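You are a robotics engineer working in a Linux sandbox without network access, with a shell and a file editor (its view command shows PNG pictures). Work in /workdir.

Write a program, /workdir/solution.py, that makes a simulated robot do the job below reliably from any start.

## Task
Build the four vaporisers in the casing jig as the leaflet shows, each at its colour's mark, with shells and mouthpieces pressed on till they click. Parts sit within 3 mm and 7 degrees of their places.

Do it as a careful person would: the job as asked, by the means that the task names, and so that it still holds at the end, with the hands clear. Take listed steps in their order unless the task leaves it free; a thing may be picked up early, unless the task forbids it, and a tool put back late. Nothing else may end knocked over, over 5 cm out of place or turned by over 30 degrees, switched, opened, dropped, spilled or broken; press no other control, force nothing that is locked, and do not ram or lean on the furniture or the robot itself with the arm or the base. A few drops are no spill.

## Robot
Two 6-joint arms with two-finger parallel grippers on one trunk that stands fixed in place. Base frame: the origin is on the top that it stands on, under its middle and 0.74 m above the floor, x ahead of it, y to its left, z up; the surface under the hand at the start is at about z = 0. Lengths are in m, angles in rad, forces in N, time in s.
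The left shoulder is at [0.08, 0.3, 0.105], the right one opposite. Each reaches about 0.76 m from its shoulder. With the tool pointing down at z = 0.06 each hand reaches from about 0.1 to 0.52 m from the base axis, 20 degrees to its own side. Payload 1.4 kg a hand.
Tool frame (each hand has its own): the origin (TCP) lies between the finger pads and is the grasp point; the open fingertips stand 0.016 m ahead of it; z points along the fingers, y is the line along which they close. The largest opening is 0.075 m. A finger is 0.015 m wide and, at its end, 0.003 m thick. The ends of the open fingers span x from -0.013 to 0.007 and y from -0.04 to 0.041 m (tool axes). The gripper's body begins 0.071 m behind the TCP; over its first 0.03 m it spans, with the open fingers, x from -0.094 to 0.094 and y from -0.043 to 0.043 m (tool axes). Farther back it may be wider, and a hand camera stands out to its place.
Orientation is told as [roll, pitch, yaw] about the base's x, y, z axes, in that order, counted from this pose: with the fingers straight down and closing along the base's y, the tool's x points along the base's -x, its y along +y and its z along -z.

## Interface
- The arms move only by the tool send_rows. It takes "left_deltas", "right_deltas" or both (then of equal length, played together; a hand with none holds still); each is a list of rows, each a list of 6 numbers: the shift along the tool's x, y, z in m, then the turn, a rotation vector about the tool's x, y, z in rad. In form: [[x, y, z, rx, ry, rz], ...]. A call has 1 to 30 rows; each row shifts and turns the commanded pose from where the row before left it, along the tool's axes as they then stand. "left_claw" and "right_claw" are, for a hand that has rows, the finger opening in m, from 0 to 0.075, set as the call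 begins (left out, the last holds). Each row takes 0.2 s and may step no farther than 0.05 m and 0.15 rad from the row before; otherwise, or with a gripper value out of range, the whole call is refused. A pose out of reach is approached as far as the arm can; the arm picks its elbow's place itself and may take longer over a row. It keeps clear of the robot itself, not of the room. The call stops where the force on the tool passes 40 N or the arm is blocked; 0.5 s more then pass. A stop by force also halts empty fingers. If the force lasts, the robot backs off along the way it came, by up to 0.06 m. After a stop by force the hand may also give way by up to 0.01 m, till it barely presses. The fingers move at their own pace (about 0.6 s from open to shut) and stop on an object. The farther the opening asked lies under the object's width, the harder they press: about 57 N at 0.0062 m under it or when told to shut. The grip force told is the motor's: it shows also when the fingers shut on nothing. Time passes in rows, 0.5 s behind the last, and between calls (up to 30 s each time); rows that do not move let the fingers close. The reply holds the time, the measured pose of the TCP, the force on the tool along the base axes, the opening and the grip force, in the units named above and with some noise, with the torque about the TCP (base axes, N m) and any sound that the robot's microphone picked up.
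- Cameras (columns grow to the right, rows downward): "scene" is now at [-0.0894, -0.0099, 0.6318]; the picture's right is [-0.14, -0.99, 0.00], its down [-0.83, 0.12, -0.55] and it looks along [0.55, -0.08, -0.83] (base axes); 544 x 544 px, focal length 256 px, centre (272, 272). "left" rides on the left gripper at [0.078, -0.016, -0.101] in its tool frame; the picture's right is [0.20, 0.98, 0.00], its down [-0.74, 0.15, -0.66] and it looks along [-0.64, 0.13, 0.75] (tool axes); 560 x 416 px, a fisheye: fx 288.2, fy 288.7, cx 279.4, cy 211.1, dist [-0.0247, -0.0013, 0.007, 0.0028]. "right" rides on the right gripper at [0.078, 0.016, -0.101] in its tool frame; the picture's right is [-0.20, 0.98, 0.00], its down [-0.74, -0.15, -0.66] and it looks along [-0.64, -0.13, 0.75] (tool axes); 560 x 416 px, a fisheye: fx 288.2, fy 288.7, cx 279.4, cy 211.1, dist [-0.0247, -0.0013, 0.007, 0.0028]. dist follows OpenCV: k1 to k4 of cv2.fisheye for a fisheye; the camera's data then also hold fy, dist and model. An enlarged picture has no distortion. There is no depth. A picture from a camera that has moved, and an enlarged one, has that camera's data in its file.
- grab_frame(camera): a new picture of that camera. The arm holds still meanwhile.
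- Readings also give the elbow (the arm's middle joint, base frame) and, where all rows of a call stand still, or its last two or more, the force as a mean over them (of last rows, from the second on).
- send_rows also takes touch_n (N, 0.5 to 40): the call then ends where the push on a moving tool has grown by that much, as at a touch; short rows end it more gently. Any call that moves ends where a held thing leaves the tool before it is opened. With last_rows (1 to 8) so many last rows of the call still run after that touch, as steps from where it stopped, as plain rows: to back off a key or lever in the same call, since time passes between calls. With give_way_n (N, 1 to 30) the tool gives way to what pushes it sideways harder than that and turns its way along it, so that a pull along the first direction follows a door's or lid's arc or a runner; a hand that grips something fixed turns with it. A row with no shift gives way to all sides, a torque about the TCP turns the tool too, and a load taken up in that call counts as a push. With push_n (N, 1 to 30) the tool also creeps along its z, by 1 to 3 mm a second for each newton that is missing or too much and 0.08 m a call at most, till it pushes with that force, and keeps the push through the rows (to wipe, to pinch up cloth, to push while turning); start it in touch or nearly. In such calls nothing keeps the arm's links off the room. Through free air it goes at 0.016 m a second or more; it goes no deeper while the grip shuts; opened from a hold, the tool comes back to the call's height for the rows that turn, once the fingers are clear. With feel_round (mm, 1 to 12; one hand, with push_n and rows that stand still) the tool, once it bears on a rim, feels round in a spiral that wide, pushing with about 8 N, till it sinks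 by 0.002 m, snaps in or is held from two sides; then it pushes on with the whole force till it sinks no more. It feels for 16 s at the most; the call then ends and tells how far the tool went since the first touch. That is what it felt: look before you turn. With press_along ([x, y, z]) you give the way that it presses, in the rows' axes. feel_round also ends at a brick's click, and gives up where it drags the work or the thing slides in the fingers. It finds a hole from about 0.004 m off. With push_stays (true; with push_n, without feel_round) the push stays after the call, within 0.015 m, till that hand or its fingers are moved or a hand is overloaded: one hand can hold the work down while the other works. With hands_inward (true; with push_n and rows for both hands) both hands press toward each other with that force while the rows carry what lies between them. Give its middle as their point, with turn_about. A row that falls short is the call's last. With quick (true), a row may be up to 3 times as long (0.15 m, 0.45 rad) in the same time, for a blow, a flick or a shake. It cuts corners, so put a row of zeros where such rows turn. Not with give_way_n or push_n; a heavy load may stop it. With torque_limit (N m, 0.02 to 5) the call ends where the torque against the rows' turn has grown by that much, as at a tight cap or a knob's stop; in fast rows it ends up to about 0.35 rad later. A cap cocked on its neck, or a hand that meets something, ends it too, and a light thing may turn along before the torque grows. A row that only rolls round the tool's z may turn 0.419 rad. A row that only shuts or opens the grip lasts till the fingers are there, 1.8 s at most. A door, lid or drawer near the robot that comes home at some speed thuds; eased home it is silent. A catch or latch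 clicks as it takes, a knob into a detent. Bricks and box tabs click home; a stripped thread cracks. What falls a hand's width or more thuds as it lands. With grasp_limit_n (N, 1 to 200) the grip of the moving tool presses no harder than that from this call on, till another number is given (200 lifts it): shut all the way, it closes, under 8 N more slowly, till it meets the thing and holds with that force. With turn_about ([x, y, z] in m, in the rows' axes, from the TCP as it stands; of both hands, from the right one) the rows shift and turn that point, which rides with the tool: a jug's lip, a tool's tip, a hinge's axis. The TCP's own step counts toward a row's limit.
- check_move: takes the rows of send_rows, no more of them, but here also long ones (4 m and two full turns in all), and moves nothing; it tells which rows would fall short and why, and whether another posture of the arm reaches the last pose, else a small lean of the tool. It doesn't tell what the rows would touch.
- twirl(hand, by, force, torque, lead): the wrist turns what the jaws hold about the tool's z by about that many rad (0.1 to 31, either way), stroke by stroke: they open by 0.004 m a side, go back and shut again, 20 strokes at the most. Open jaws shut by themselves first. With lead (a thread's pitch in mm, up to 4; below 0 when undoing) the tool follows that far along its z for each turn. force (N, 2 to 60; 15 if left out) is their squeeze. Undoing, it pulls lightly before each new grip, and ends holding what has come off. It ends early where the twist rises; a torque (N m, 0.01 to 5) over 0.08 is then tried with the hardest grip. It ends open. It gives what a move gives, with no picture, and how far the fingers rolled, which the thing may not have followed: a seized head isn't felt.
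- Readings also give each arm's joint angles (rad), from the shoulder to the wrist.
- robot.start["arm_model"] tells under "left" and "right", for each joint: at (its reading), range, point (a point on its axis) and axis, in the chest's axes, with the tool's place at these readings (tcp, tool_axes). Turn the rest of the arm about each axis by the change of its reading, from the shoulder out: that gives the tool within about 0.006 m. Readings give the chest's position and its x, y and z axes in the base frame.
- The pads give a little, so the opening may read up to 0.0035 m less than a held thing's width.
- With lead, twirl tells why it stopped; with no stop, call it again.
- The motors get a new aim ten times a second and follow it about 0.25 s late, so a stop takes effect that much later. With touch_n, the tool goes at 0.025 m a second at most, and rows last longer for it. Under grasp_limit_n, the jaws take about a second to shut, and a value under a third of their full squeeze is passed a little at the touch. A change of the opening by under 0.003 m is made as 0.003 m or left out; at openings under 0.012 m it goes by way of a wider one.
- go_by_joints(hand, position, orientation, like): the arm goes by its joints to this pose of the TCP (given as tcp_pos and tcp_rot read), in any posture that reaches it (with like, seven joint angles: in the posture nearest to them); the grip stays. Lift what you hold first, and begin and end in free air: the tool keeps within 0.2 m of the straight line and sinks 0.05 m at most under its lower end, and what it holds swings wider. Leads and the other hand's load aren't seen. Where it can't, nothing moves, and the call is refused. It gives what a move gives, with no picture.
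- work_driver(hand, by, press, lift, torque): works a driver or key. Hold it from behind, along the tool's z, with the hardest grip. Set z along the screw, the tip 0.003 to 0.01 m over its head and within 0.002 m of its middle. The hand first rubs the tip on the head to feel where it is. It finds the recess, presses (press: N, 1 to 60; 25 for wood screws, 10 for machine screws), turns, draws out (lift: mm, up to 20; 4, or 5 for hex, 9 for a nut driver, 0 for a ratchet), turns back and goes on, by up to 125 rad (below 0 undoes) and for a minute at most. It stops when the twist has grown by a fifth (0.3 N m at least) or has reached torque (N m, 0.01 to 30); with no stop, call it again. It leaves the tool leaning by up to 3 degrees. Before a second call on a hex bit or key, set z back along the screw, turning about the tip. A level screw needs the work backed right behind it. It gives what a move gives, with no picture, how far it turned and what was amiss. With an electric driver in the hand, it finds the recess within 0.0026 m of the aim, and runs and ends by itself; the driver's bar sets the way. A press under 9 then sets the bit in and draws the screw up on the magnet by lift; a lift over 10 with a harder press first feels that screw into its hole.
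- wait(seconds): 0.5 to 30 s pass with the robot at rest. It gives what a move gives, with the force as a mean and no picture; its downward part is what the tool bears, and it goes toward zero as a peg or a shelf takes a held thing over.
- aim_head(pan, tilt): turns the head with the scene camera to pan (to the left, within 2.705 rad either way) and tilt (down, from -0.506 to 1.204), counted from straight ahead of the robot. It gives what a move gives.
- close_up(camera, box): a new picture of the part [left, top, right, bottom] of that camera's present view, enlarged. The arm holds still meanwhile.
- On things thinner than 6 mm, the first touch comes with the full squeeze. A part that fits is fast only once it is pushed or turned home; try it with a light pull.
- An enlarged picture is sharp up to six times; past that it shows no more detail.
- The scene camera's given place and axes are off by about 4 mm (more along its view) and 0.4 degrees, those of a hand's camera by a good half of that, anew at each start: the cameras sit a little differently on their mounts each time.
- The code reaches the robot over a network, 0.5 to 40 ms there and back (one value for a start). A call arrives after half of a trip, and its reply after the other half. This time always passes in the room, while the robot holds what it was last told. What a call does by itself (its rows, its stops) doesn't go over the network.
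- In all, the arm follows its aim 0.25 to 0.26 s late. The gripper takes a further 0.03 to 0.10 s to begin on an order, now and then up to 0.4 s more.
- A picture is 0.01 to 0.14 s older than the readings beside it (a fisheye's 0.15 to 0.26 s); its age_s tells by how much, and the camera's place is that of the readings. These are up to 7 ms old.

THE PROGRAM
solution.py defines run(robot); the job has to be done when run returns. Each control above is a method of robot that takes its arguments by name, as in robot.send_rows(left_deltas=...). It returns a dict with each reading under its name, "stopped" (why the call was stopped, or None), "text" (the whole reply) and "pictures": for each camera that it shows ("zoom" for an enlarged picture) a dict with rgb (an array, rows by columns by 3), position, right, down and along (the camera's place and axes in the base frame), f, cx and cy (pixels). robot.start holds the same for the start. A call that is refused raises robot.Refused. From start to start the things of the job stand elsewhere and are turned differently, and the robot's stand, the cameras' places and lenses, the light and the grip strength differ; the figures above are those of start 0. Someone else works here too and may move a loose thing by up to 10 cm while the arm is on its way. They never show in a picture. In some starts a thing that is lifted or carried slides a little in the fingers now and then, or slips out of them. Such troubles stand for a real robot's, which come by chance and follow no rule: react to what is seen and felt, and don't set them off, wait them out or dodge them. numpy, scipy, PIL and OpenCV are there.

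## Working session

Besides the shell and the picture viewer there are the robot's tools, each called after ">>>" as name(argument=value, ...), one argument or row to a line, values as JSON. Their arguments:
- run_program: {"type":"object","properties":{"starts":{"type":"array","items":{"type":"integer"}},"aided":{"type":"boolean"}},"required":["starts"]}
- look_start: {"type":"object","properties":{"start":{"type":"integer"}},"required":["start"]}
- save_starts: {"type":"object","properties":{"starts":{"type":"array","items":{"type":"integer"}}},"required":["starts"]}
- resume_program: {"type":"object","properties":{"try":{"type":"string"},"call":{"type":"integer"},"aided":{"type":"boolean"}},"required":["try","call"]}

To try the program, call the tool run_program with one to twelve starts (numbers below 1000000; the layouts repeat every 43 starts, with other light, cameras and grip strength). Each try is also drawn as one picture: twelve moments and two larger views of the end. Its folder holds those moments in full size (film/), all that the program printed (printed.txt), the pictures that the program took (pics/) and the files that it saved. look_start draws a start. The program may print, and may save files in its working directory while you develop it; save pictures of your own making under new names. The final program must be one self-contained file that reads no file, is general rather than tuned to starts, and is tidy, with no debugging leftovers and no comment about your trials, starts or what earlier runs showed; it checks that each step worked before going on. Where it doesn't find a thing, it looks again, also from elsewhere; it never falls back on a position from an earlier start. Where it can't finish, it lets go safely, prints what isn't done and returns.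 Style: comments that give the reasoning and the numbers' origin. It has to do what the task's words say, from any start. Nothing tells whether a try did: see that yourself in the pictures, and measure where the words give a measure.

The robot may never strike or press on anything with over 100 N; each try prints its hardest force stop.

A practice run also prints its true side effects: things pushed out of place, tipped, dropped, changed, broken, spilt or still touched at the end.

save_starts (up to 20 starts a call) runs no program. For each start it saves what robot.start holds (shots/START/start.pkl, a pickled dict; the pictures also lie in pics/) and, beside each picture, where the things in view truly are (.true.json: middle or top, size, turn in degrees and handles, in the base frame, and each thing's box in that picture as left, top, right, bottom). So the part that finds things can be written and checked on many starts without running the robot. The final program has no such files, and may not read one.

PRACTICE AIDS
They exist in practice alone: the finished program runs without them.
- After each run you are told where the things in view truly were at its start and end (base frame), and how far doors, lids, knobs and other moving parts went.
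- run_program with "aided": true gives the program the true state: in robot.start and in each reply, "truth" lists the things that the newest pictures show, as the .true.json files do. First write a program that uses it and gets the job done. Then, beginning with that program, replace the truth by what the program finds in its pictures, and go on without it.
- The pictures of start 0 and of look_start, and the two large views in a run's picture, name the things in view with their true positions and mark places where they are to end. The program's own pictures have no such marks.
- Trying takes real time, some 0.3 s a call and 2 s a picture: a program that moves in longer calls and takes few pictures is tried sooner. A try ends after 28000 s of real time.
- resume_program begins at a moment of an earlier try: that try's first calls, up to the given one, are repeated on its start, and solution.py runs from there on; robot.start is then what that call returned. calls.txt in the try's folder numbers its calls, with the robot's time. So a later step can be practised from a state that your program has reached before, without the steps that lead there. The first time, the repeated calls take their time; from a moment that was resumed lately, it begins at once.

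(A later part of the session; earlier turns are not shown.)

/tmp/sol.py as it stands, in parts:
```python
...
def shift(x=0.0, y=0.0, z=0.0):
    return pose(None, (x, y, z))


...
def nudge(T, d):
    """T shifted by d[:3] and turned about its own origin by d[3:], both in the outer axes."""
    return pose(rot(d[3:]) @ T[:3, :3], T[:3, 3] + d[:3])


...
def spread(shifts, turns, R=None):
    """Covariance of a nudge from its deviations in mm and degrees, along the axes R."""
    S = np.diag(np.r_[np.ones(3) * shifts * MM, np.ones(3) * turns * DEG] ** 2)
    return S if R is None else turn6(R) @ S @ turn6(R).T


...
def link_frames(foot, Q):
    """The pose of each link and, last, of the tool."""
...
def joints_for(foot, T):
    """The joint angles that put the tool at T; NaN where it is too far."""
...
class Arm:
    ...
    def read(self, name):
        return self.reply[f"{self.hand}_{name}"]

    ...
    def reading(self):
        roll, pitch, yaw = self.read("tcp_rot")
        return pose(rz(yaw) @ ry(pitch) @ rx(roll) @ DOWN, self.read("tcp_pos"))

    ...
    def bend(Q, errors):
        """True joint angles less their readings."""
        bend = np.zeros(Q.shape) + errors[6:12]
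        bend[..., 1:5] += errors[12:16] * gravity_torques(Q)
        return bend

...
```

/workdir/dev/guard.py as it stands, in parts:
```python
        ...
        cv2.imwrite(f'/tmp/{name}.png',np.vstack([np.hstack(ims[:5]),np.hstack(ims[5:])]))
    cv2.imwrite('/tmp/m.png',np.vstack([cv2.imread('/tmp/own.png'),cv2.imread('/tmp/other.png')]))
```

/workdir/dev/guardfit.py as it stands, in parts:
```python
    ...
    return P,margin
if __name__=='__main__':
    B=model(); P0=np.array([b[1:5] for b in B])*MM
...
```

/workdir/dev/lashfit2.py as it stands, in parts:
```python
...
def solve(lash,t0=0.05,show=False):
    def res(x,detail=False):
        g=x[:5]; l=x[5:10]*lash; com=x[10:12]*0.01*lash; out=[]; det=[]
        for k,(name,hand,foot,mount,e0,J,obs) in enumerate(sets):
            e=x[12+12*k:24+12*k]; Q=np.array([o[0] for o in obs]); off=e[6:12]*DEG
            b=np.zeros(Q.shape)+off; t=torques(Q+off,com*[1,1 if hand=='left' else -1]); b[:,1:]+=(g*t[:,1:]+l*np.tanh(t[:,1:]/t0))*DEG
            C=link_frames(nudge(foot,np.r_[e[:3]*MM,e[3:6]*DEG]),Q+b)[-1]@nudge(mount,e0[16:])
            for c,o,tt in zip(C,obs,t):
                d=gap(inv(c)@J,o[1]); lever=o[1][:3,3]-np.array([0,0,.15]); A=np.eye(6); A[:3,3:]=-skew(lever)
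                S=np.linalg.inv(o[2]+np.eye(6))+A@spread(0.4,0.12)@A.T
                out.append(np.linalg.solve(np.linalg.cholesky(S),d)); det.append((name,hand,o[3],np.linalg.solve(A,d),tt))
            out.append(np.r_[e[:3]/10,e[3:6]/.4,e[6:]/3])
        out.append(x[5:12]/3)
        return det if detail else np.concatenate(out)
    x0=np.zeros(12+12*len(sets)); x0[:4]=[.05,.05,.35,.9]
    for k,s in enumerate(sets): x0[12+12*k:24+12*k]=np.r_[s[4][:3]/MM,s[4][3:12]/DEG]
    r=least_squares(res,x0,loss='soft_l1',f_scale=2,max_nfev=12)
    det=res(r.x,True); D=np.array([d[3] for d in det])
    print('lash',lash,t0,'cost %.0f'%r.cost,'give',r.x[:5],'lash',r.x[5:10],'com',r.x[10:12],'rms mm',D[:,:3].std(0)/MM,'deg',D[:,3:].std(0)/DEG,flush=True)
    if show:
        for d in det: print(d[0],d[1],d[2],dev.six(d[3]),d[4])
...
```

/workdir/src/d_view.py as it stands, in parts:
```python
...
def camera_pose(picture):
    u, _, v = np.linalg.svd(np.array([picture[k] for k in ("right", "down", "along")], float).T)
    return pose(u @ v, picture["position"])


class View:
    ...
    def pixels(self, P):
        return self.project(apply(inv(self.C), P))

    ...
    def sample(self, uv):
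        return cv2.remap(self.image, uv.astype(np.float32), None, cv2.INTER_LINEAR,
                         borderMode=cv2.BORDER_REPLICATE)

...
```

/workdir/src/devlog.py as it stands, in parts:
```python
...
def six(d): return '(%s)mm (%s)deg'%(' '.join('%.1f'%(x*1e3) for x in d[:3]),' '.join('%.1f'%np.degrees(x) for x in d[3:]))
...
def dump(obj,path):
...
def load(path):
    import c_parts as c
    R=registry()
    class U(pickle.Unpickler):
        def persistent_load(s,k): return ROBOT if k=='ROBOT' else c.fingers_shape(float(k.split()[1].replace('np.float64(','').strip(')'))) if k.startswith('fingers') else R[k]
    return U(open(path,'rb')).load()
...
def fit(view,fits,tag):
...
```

```bash
cd /workdir && for d in runs/021_start* runs/022_start*; do grep -E "^ *[0-9]+ +[0-9]+ (left|right) \(" $d/dev.txt | cut -c10-130 | sed "s/^/$(basename $d | cut -c10-) /"; done; cat > /tmp/e.py <<'EOF'
import sys,glob; sys.path[:0]=['/workdir/src','/workdir/dev']
import devlog as dev
from j_job import *
for d in sorted(glob.glob('/workdir/runs/02[12]_start*')):
    job=dev.load(sorted(glob.glob(d+'/ck*.pkl'))[-1])[0]
    for a in job.arms: print(d[-7:],a.hand[0],dev.six(a.errors[:6]),(a.errors[6:12]/DEG).round(1),'sd',(np.sqrt(np.diag(a.doubt))[:3]*1e3).round(1),'jig',(job.jig.T[:2,3]*1e3).round(1))
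EOF
python3 /tmp/e.py
```

```text
4  left (-7.8 4.9 0.1)mm (0.2 -0.6 0.3)deg [ 0.76 -0.49 -0.02 -0.85  0.44  1.07  0.1   0.04  0.27  0.77] (-1.8 -3.7 4.9)mm 
4  right (0.8 5.6 -0.1)mm (-0.4 -0.7 0.0)deg [ 0.09 -0.06  0.07 -0.25 -0.94 -0.03  0.03  0.05  0.47  0.76] (-1.9 -2.1 4.2)m
5  left (-6.8 0.0 -1.5)mm (0.1 -0.6 0.0)deg [ 0.09  0.18 -0.45 -3.36  0.34 -3.68  0.05  0.05  0.18  0.61] (0.8 -3.5 -1.8)mm
5  right (19.1 -2.1 -0.2)mm (-0.2 -0.6 -0.1)deg [-0.22 -0.28  0.25  1.93  1.14  0.34  0.03  0.05  0.4   0.62] (1.1 -0.4 -1.
6  left (4.4 -2.2 -1.1)mm (0.2 -0.6 0.1)deg [ 0.29 -0.4   0.14  1.5  -1.16  0.63  0.09  0.05  0.34  0.63] (-1.1 1.1 -0.8)mm
6  right (-15.0 -0.1 1.0)mm (-0.1 -0.6 -0.0)deg [-0.03 -0.23 -0.14 -3.81 -1.59 -2.09  0.07  0.04  0.19  0.96] (-4.8 -0.0 4.
7  left (-2.5 2.0 -0.7)mm (0.2 -0.7 0.1)deg [ 0.13 -0.11 -0.23  0.49  0.36  2.89  0.08  0.04  0.3   0.58] (0.0 -0.8 0.4)mm 
7  right (2.7 5.5 0.2)mm (-0.3 -0.7 -0.1)deg [-0.17 -0.25  0.32  1.51  0.2  -0.18  0.04  0.05  0.35  0.8 ] (-1.3 1.0 4.0)mm
8  left (-11.1 2.1 -0.5)mm (0.2 -0.6 0.2)deg [ 0.49 -0.57 -0.01 -2.08  0.9  -2.16  0.08  0.04  0.25  0.85] (-2.4 0.5 4.5)mm
8  right (-0.8 3.5 0.2)mm (-0.1 -0.2 0.2)deg [ 0.57 -0.58  0.03 -0.16  2.76 -0.15  0.05  0.05  0.35  0.82] (-3.8 -2.0 0.9)m
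9  left (1.6 -6.0 0.0)mm (0.2 -0.7 0.2)deg [ 0.67  0.   -0.25 -0.14  1.19  4.51  0.05  0.05  0.35  0.67] (2.2 -1.0 -0.8)mm 
9  right (-6.4 -6.4 1.1)mm (-0.2 -0.5 -0.0)deg [-0.01 -0.37 -0.14 -2.92 -0.71  2.5   0.04  0.05  0.34  1.01] (0.8 -2.7 1.0)
10  left (10.1 1.0 0.1)mm (0.2 -0.7 0.3)deg [ 0.97 -0.31  0.42  2.23  3.04 -3.29  0.09  0.04  0.21  0.76] (-0.3 -1.8 1.2)mm 
10  right (10.1 -2.3 -0.4)mm (-0.4 -0.4 -0.0)deg [-0.03 -0.59  0.41  2.16  0.65 -0.77  0.03  0.05  0.4   1.02] (4.2 1.0 -0.2
11  left (-12.7 1.2 -0.8)mm (0.3 -0.4 0.0)deg [ 0.03 -0.54 -0.63 -2.02  1.8  -0.99  0.1   0.04  0.19  1.08] (-0.7 2.7 3.7)mm
11  right (-12.9 -4.3 -0.6)mm (-0.5 -0.7 -0.1)deg [-0.37 -0.32 -0.36 -1.64 -0.78  2.1   0.04  0.05  0.45  0.97] (-1.7 -0.4 1
12  left (-11.0 -3.1 1.3)mm (0.1 -0.4 0.0)deg [ 0.09 -0.62 -0.03 -3.12 -0.47  1.91  0.1   0.04  0.15  0.81] (0.6 -2.5 0.7)mm
12  right (7.0 1.9 -0.4)mm (-0.2 -0.6 0.2)deg [ 0.54 -0.18  0.29  0.72  2.55  0.7   0.03  0.05  0.38  0.73] (2.8 0.4 0.3)mm 
13  left (-9.2 2.0 -0.5)mm (0.4 -0.7 0.2)deg [ 0.57 -0.45 -0.34 -3.25  2.18  1.06  0.05  0.05  0.36  0.95] (-0.5 -0.4 -2.7)m
13  right (2.5 -2.5 0.0)mm (-0.4 -0.8 -0.1)deg [-0.2  -0.31 -0.09 -1.27 -1.36  0.69  0.08  0.04  0.23  0.76] (-1.6 -0.9 1.1)
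14  left (-0.8 -0.5 -1.0)mm (-0.0 -0.3 -0.1)deg [-0.18 -0.69  0.21  0.88 -1.8   0.07  0.08  0.05  0.31  0.71] (0.4 -0.7 0.5)
14  right (-3.7 2.4 0.1)mm (-0.1 -0.3 0.1)deg [ 0.41 -0.42 -0.32  0.51  1.56  2.03  0.05  0.05  0.39  0.9 ] (-1.2 4.2 0.0)mm
15  left (7.5 -2.4 -0.3)mm (0.2 -0.6 0.1)deg [ 0.3  -0.58  0.22  0.75 -0.07  0.36  0.09  0.04  0.25  0.66] (-0.8 -2.9 4.5)mm
15  right (-1.0 -0.1 0.0)mm (-0.2 -0.7 -0.0)deg [-0.13 -0.27  0.09 -1.    0.29  0.94  0.04  0.05  0.34  0.85] (0.3 2.4 -0.8)
_start4 l (-8.4 5.0 0.1)mm (0.3 -1.1 0.2)deg [ 0.5 -0.3  0.3 -1.2  0.4  0.9] sd [1.1 0.9 1.4] jig [301.9  -1.7]
_start4 r (-0.1 4.3 0.7)mm (-0.3 -1.2 0.1)deg [ 0.2  0.6 -0.2 -0.5 -1.2 -0. ] sd [0.7 0.7 1. ] jig [301.9  -1.7]
_start5 l (-5.7 -0.2 -0.5)mm (0.4 -0.7 -0.0)deg [-0.  -0.1 -0.6 -3.2  0.5 -3.9] sd [1.1 1.  1.6] jig [ 313.2 -214.6]
_start5 r (19.8 -4.1 -1.6)mm (0.0 -1.0 0.0)deg [0.1 0.  0.3 1.9 1.1 0.6] sd [0.7 0.6 0.9] jig [ 313.2 -214.6]
_start6 l (5.0 -3.0 -1.6)mm (0.3 -0.9 0.1)deg [ 0.2 -0.2  0.1  1.6 -1.   0.5] sd [0.7 0.6 0.9] jig [251.7  40.6]
_start6 r (-17.2 1.0 1.8)mm (-0.2 -0.8 -0.1)deg [-0.3 -0.2 -0.  -4.1 -1.7 -2.5] sd [0.9 0.8 1.3] jig [251.7  40.6]
_start7 l (-2.2 2.2 -1.9)mm (0.4 -1.1 0.1)deg [ 0.1 -0.2 -0.1  0.4  0.6  2.9] sd [0.8 0.7 1. ] jig [299.5  93.4]
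_start7 r (3.0 3.8 -1.0)mm (-0.2 -1.0 -0.0)deg [-0.1 -0.2 -0.   1.6  0.1 -0. ] sd [1.1 0.9 1.3] jig [299.5  93.4]
_start8 l (-10.7 2.4 1.6)mm (0.4 -1.0 0.1)deg [ 0.3 -0.4  0.6 -2.7  1.  -2.3] sd [0.9 0.8 1.2] jig [302.3  -9.3]
_start8 r (0.7 2.6 0.6)mm (-0.3 -0.6 0.3)deg [ 0.8 -0.7  0.3 -0.5  2.3  0.3] sd [0.8 0.8 1. ] jig [302.3  -9.3]
_start9 l (2.5 -5.0 -1.8)mm (0.4 -1.0 0.1)deg [ 0.3  0.1 -0.7  0.2  1.3  4.2] sd [0.9 0.8 1.2] jig [308.1 -13.1]
_start9 r (-6.7 -6.3 2.6)mm (-0.2 -0.5 -0.0)deg [-0.1 -0.4  0.2 -3.3 -0.8  2.5] sd [0.8 0.8 1.1] jig [308.1 -13.1]
start10 l (9.9 0.9 -1.2)mm (0.3 -0.8 0.3)deg [ 0.9 -0.3  0.6  2.3  3.  -3.3] sd [0.8 0.7 1. ] jig [303.5  36.8]
start10 r (11.0 -4.2 -3.2)mm (-0.3 -0.8 0.1)deg [ 0.2 -0.2 -0.3  2.7  0.5 -0.4] sd [0.9 0.8 1. ] jig [303.5  36.8]
start11 l (-14.5 0.8 0.0)mm (0.5 -0.7 -0.0)deg [-0.  -0.4 -0.2 -2.6  1.6 -1.1] sd [0.9 0.9 1.4] jig [249.  -13.5]
start11 r (-13.4 -3.9 0.5)mm (-0.4 -1.0 -0.2)deg [-0.5 -0.4  0.2 -2.  -0.9  1.9] sd [0.7 0.7 1.2] jig [249.  -13.5]
start12 l (-10.8 -4.7 1.1)mm (0.1 -0.5 0.0)deg [ 0.1 -0.8  0.3 -3.3 -0.5  2.2] sd [0.8 0.7 1.1] jig [305.3  89.1]
start12 r (8.0 0.0 2.4)mm (-0.4 -0.7 0.2)deg [ 0.7 -0.   0.4  0.4  2.5  0.9] sd [1.1 1.  1.3] jig [305.3  89.1]
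start13 l (-9.6 2.0 0.0)mm (0.4 -1.0 0.2)deg [ 0.6 -0.4 -0.3 -3.3  2.2  1. ] sd [1.2 0.9 1.5] jig [ 259.9 -109.3]
start13 r (2.7 -2.4 0.2)mm (-0.3 -0.9 -0.0)deg [-0.1 -0.1  0.1 -1.4 -1.4  0.6] sd [0.7 0.6 1. ] jig [ 259.9 -109.3]
start14 l (-0.2 -0.9 -1.5)mm (0.2 -0.6 -0.1)deg [-0.2 -1.   0.6  0.8 -1.7  0.2] sd [0.8 0.6 1. ] jig [298.   92.6]
start14 r (-2.7 1.4 -0.3)mm (-0.1 -0.3 0.2)deg [ 0.5 -0.3 -0.6  0.7  1.4  2.3] sd [1.1 1.  1.4] jig [298.   92.6]
start15 l (8.5 -1.7 -1.2)mm (0.2 -0.9 0.0)deg [ 0.1 -0.5  0.5  0.6 -0.1  0.2] sd [0.8 0.7 1. ] jig [307.3  88.9]
start15 r (0.7 -2.8 3.5)mm (-0.2 -1.0 0.0)deg [ 0.1  0.1  0.5 -1.7  0.3  1.3] sd [1.1 1.  1.4] jig [307.3  88.9]
```

```bash
cd /workdir && cat > /tmp/e.py <<'EOF'
import sys,glob,pickle; sys.path[:0]=['/workdir/src','/workdir/dev']
import devlog as dev
from j_job import *
for d in ('021_start6','021_start5','022_start11'):
    job=dev.load(sorted(glob.glob(f'/workdir/runs/{d}/ck*.pkl'))[-1])[0]
    f=open(f'/workdir/runs/{d}/replies.pkl','rb'); R=[]
    try:
        while 1: R.append(pickle.load(f))
    except EOFError: pass
    for a in job.arms:
        D=[];E=[]
        for c,h,aim,r in R:
            if h!=a.hand: continue
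            a.reply=r; q=np.array(a.read('joint angles'))[[0,1,3,4,5,6]]; Q=joints_for(a.read_foot,a.reading)
            D.append((q,Q)); E.append(np.array(a.read('elbow'))-link_frames(a.read_foot,Q)[2][:3,3])
        D=np.array(D); print(d,a.hand,dev.six(a.errors[:6]))
        for j in range(6):
            p=np.polyfit(D[:,1,j],D[:,0,j],1); print('    j',j,p.round(3),'res %.2f deg'%(np.std(np.polyval(p,D[:,1,j])-D[:,0,j])/DEG),end='')
        print('\n   elbow',np.mean(E,0)*1e3,np.std(E,0)*1e3)
EOF
export OMP_NUM_THREADS=1 OPENBLAS_NUM_THREADS=1; python3 /tmp/e.py; cat > /tmp/e2.py <<'EOF'
import sys,glob,pickle; sys.path[:0]=['/workdir/src','/workdir/dev']
import devlog as dev
from j_job import *
ims=[]
for d in ('021_start6','021_start5','022_start11'):
    o=dev.load(f'/workdir/runs/{d}/fits/003.pkl'); view=o[1]
    for side in (1,-1):
        x,y=np.meshgrid(np.arange(0.14,-0.04,-0.0005),side*0.3+np.arange(0.13,-0.13,-0.0005),indexing='ij')
        im=np.ascontiguousarray(np.clip(view.sample(view.pixels(np.stack([x,y,0*x+0.003],-1)))*160,0,255).astype('u1')[...,::-1])
        cv2.rectangle(im,(int((0.13-0.102)/0.0005),int((0.14-0.096)/0.0005)),(int((0.13+0.102)/0.0005),int((0.14-0.024)/0.0005)),(0,0,255))
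        cv2.putText(im,d+str(side),(4,16),0,0.5,(255,255,255)); ims.append(im)
cv2.imwrite('/tmp/m.png',np.vstack([np.hstack(ims[k:k+2]) for k in (0,2,4)]))
EOF
python3 /tmp/e2.py
```

```text
021_start6 left (5.0 -3.0 -1.6)mm (0.3 -0.9 0.1)deg
    j 0 [-1.  0.] res 0.05 deg    j 1 [1. 0.] res 0.06 deg    j 2 [1. 0.] res 0.06 deg    j 3 [ 1. -0.] res 0.07 deg    j 4 [-1.    1.57] res 0.06 deg    j 5 [-1.  0.] res 0.06 deg
   elbow [ 0.02 -0.01  0.03] [0.35 0.33 0.33]
021_start6 right (-17.2 1.0 1.8)mm (-0.2 -0.8 -0.1)deg
    j 0 [1. 0.] res 0.05 deg    j 1 [ 1. -0.] res 0.06 deg    j 2 [1. 0.] res 0.08 deg    j 3 [ 1. -0.] res 0.08 deg    j 4 [1.   1.57] res 0.06 deg    j 5 [1. 0.] res 0.06 deg
   elbow [-0.03  0.03  0.06] [0.32 0.35 0.3 ]
021_start5 left (-5.7 -0.2 -0.5)mm (0.4 -0.7 -0.0)deg
    j 0 [-1.  0.] res 0.05 deg    j 1 [ 1. -0.] res 0.06 deg    j 2 [ 1. -0.] res 0.11 deg    j 3 [ 1. -0.] res 0.11 deg    j 4 [-1.    1.57] res 0.06 deg    j 5 [-1.  0.] res 0.07 deg
   elbow [-0.04 -0.05  0.04] [0.36 0.32 0.32]
021_start5 right (19.8 -4.1 -1.6)mm (0.0 -1.0 0.0)deg
    j 0 [1. 0.] res 0.05 deg    j 1 [1. 0.] res 0.05 deg    j 2 [1. 0.] res 0.07 deg    j 3 [ 1. -0.] res 0.07 deg    j 4 [1.   1.57] res 0.06 deg    j 5 [1. 0.] res 0.06 deg
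   elbow [-0.01 -0.02  0.02] [0.34 0.34 0.3 ]
022_start11 left (-14.5 0.8 0.0)mm (0.5 -0.7 -0.0)deg
    j 0 [-1.  0.] res 0.04 deg    j 1 [1. 0.] res 0.06 deg    j 2 [1. 0.] res 0.07 deg    j 3 [ 1. -0.] res 0.06 deg    j 4 [-1.    1.57] res 0.06 deg    j 5 [-1.  0.] res 0.05 deg
   elbow [-0.04  0.    0.05] [0.34 0.32 0.3 ]
022_start11 right (-13.4 -3.9 0.5)mm (-0.4 -1.0 -0.2)deg
    j 0 [1. 0.] res 0.05 deg    j 1 [1. 0.] res 0.05 deg    j 2 [ 1. -0.] res 0.06 deg    j 3 [ 1. -0.] res 0.07 deg    j 4 [1.   1.57] res 0.05 deg    j 5 [1. 0.] res 0.06 deg
   elbow [-0.01  0.02  0.04] [0.33 0.31 0.3 ]
```

View /tmp/m.png

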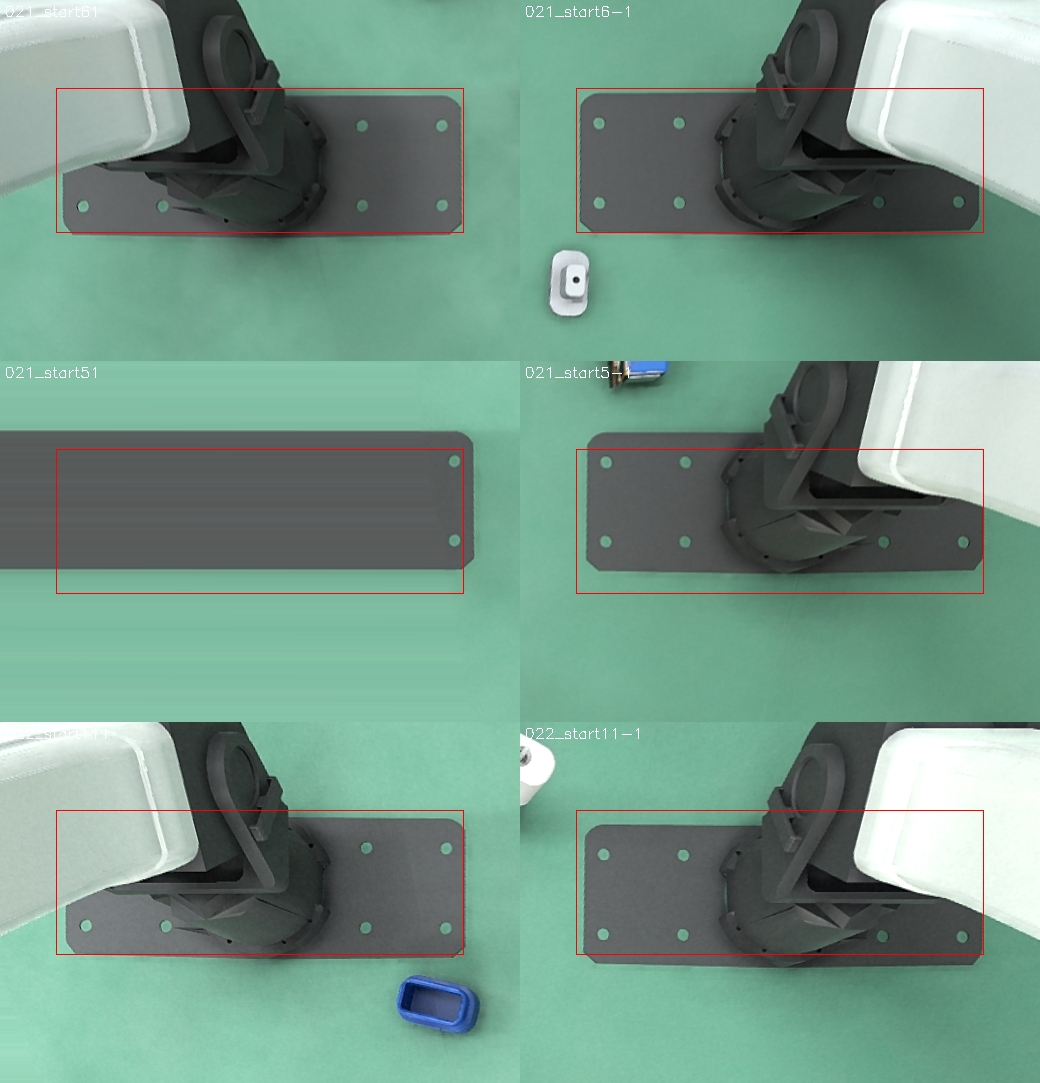

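```bash
cd /workdir && cat > dev/mkjig.py <<'EOF'
import sys,glob,pickle,os; sys.path[:0]=['/workdir/src','/workdir/dev']
import devlog as dev
from j_job import *
out={}
for d in sorted(glob.glob('/workdir/runs/02[12]_start*')):
    job=dev.load(sorted(glob.glob(d+'/ck*.pkl'))[-1])[0]; obs=[]
    f=open(d+'/replies.pkl','rb'); R=[]
    try:
        while 1: R.append(pickle.load(f))
    except EOFError: pass
    reads={}
    for a in job.arms:
        L=[]
        for c,h,aim,r in R:
            if h==a.hand: a.reply=r; L.append(a.reading@a.told_mount)
        reads[a.hand]=np.array(L)
    for f in sorted(glob.glob(d+'/fits/*.pkl')):
        o=dev.load(f)
        if o[0]=='scene' or not o[2]: continue
        tag,view,fits=o; fit=fits[0]
        if not hasattr(fit,'args') or fit.support<0.7: continue
        C=camera_pose(view.made_of[0]); a=min(job.arms,key=lambda a:np.abs(reads[a.hand]-C).sum((1,2)).min())
        Q=joints_for(a.read_foot,C@inv(a.told_mount))
        if fit.args[1] is JIG or tag not in('held','aim','built','on its way','fingers') or tag=='fingers':
            obs.append(dict(hand=a.hand,Q=Q,T=fit.T,info=fit.info,tag='jig' if fit.args[1] is JIG else tag,n=int(f[-7:-4]),centre=fit.args[1].centre))
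    out[os.path.basename(d)]=dict(obs=obs,jig=job.jig.T,arms={a.hand:dict(errors=a.errors,mount=a.told_mount,foot=a.read_foot) for a in job.arms})
pickle.dump(out,open('/workdir/dev/jigobs.pkl','wb'))
EOF
export OMP_NUM_THREADS=1 OPENBLAS_NUM_THREADS=1; time python3 dev/mkjig.py
cat > dev/errfit.py <<'EOF'
import sys,glob,pickle,os; sys.path[:0]=['/workdir/src','/workdir/dev']
from j_job import *
from scipy.optimize import least_squares
np.set_printoptions(precision=1,suppress=True,linewidth=220)
D=pickle.load(open('/workdir/dev/jigobs.pkl','rb'))
def frames(foot,Q,dl):
    T=foot
    for j,axis in enumerate(AXES):
        a,b=(axis+1)%3,(axis+2)%3
        M=np.zeros(Q.shape[:-1]+(4,4))+shift(*(LINKS[j]+dl[j]))
        M[...,a,a]=M[...,b,b]=np.cos(Q[...,j]); M[...,b,a]=np.sin(Q[...,j]); M[...,a,b]=-M[...,b,a]; T=T@M
    return T@FLANGE
def run(d,hand,mode,show=True):
    A=D[d]['arms'][hand]; O=[o for o in D[d]['obs'] if o['hand']==hand and o['tag']=='jig']
    Q=np.array([o['Q'] for o in O]); T=np.array([o['T'] for o in O]); jig=D[d]['jig']
    W=np.array([np.linalg.cholesky(np.linalg.inv(np.linalg.inv(o['info']+1e-3*np.eye(6))+spread(0.5,0.15))).T for o in O])
    sd=np.r_[np.sqrt(np.diag(Arm.DOUBT)),np.zeros(18)+1e-7]; x0=np.r_[np.zeros(12),Arm.GIVE,np.zeros(6),np.zeros(18)]
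    sd[:2]=0.012; sd[16:19]=0.002; x0[16:22]=A['errors'][16:]
    if 'r' in mode: sd[22+3]=0.012
    if 'l' in mode: sd[[22+3,22+8,22+9,22+11,22+12,22+14]]=0.012
    if 'j' in mode: sd[7:9]=3*DEG
    if 'F' in mode: sd[:2]=0.004
    def res(z):
        x=x0+z*sd; C=frames(nudge(A['foot'],x[:6]),Q+Arm.bend(Q,x[:22]),x[22:].reshape(6,3))@nudge(A['mount'],x[16:22])
        P=inv(C)@jig; e=np.c_[T[:,:3,3]-P[:,:3,3],Rotation.from_matrix(T[:,:3,:3]@np.swapaxes(P[:,:3,:3],1,2)).as_rotvec()]
        return np.r_[np.einsum('nij,nj->ni',W,e).ravel(),z]
    r=least_squares(res,np.zeros(len(sd)),loss='soft_l1',f_scale=2); x=x0+r.x*sd
    if show: print(d[-7:],hand[0],mode.ljust(3),'n',len(O),'swing %.0f..%.0f'%(Q[:,0].min()/DEG,Q[:,0].max()/DEG),'cost %.0f'%r.cost,'foot',x[:3]*1e3,x[3:6]/DEG,'offs',x[6:12]/DEG,'links',x[[25,30,31,33,34,36]]*1e3)
    return r.cost,x
if __name__=='__main__':
  for d,h in (('021_start6','right'),('021_start5','right'),('022_start11','left'),('022_start10','right'),('022_start12','left')):
    for m in ('','r','l','Fj'): run(d,h,m)
EOF
time python3 dev/errfit.py
```

```text
real	0m23.010s
user	0m15.359s
sys	0m2.832s
Traceback (most recent call last):
  File "/workdir/dev/errfit.py", line 32, in <module>
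    for m in ('','r','l','Fj'): run(d,h,m)
                                ~~~^^^^^^^
  File "/workdir/dev/errfit.py", line 27, in run
    r=least_squares(res,np.zeros(len(sd)),loss='soft_l1',f_scale=2); x=x0+r.x*sd
  File "/workdir/dev/errfit.py", line 25, in res
    P=inv(C)@jig; e=np.c_[T[:,:3,3]-P[:,:3,3],Rotation.from_matrix(T[:,:3,:3]@np.swapaxes(P[:,:3,:3],1,2)).as_rotvec()]
      ~~~^^^
  File "/workdir/src/a_geom.py", line 78, in inv
    return pose(T[:3, :3].T, -T[:3, :3].T @ T[:3, 3])
  File "/workdir/src/a_geom.py", line 65, in pose
    T[:3, :3] = R
    ~^^^^^^^^
ValueError: could not broadcast input array from shape (4,3,3) into shape (3,3)

real	0m0.916s
user	0m0.755s
sys	0m0.105s
```

```bash
cd /workdir; ls; ls src dev | head -100; wc -l src/*.py; cat dev/cfg.py; cat dev/errfit.py
```

```text
dev
hist
mont.py
pics
runs
shots
solution.py
src
start0
dev:
__pycache__
body.py
build.py
builtcore.py
calfit.py
cfg.py
detfeat.py
dettest.py
ed.py
errfit.py
exp.py
exp_body.py
exp_go.py
exp_lean.py
exp_mouth.py
exp_servo.py
exp_stiff.py
fits.py
guard.py
guardfit.py
guardfit2.py
guardtest.py
handsearch.py
heldset.py
heldtest.py
hyst.py
jigfit.py
jigobs.pkl
kin.py
lashfit.py
lashfit2.py
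mkjig.py
mkobs.py
models.py
mos.py
obs.py
painttest.py
partfit.py
plantest.py
reachmap.py
refit.py
rep.py
scn.py
servo.py
shapefit.py
stats.py
stub.py
viz.py
why.py
why2.py

src:
__pycache__
a_geom.py
b_shape.py
c_parts.py
d_view.py
devlog.py
e_find.py
f_arm.py
g_plan.py
h_bench.py
i_hands.py
j_job.py
   113 src/a_geom.py
   103 src/b_shape.py
   187 src/c_parts.py
   287 src/d_view.py
   109 src/devlog.py
   296 src/e_find.py
   390 src/f_arm.py
   443 src/g_plan.py
   322 src/h_bench.py
   395 src/i_hands.py
   167 src/j_job.py
  2812 total
LIMIT=9000
DROPS={}
import sys,glob,pickle,os; sys.path[:0]=['/workdir/src','/workdir/dev']
from j_job import *
from scipy.optimize import least_squares
np.set_printoptions(precision=1,suppress=True,linewidth=220)
D=pickle.load(open('/workdir/dev/jigobs.pkl','rb'))
def frames(foot,Q,dl):
    T=foot
    for j,axis in enumerate(AXES):
        a,b=(axis+1)%3,(axis+2)%3
        M=np.zeros(Q.shape[:-1]+(4,4))+shift(*(LINKS[j]+dl[j]))
        M[...,a,a]=M[...,b,b]=np.cos(Q[...,j]); M[...,b,a]=np.sin(Q[...,j]); M[...,a,b]=-M[...,b,a]; T=T@M
    return T@FLANGE
def run(d,hand,mode,show=True):
    A=D[d]['arms'][hand]; O=[o for o in D[d]['obs'] if o['hand']==hand and o['tag']=='jig']
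    Q=np.array([o['Q'] for o in O]); T=np.array([o['T'] for o in O]); jig=D[d]['jig']
    W=np.array([np.linalg.cholesky(np.linalg.inv(np.linalg.inv(o['info']+1e-3*np.eye(6))+spread(0.5,0.15))).T for o in O])
    sd=np.r_[np.sqrt(np.diag(Arm.DOUBT)),np.zeros(18)+1e-7]; x0=np.r_[np.zeros(12),Arm.GIVE,np.zeros(6),np.zeros(18)]
    sd[:2]=0.012; sd[16:19]=0.002; x0[16:22]=A['errors'][16:]
    if 'r' in mode: sd[22+3]=0.012
    if 'l' in mode: sd[[22+3,22+8,22+9,22+11,22+12,22+14]]=0.012
    if 'j' in mode: sd[7:9]=3*DEG
    if 'F' in mode: sd[:2]=0.004
    def res(z):
        x=x0+z*sd; C=frames(nudge(A['foot'],x[:6]),Q+Arm.bend(Q,x[:22]),x[22:].reshape(6,3))@nudge(A['mount'],x[16:22])
        P=inv(C)@jig; e=np.c_[T[:,:3,3]-P[:,:3,3],Rotation.from_matrix(T[:,:3,:3]@np.swapaxes(P[:,:3,:3],1,2)).as_rotvec()]
        return np.r_[np.einsum('nij,nj->ni',W,e).ravel(),z]
    r=least_squares(res,np.zeros(len(sd)),loss='soft_l1',f_scale=2); x=x0+r.x*sd
    if show: print(d[-7:],hand[0],mode.ljust(3),'n',len(O),'swing %.0f..%.0f'%(Q[:,0].min()/DEG,Q[:,0].max()/DEG),'cost %.0f'%r.cost,'foot',x[:3]*1e3,x[3:6]/DEG,'offs',x[6:12]/DEG,'links',x[[25,30,31,33,34,36]]*1e3)
    return r.cost,x
if __name__=='__main__':
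  for d,h in (('021_start6','right'),('021_start5','right'),('022_start11','left'),('022_start10','right'),('022_start12','left')):
    for m in ('','r','l','Fj'): run(d,h,m)
```

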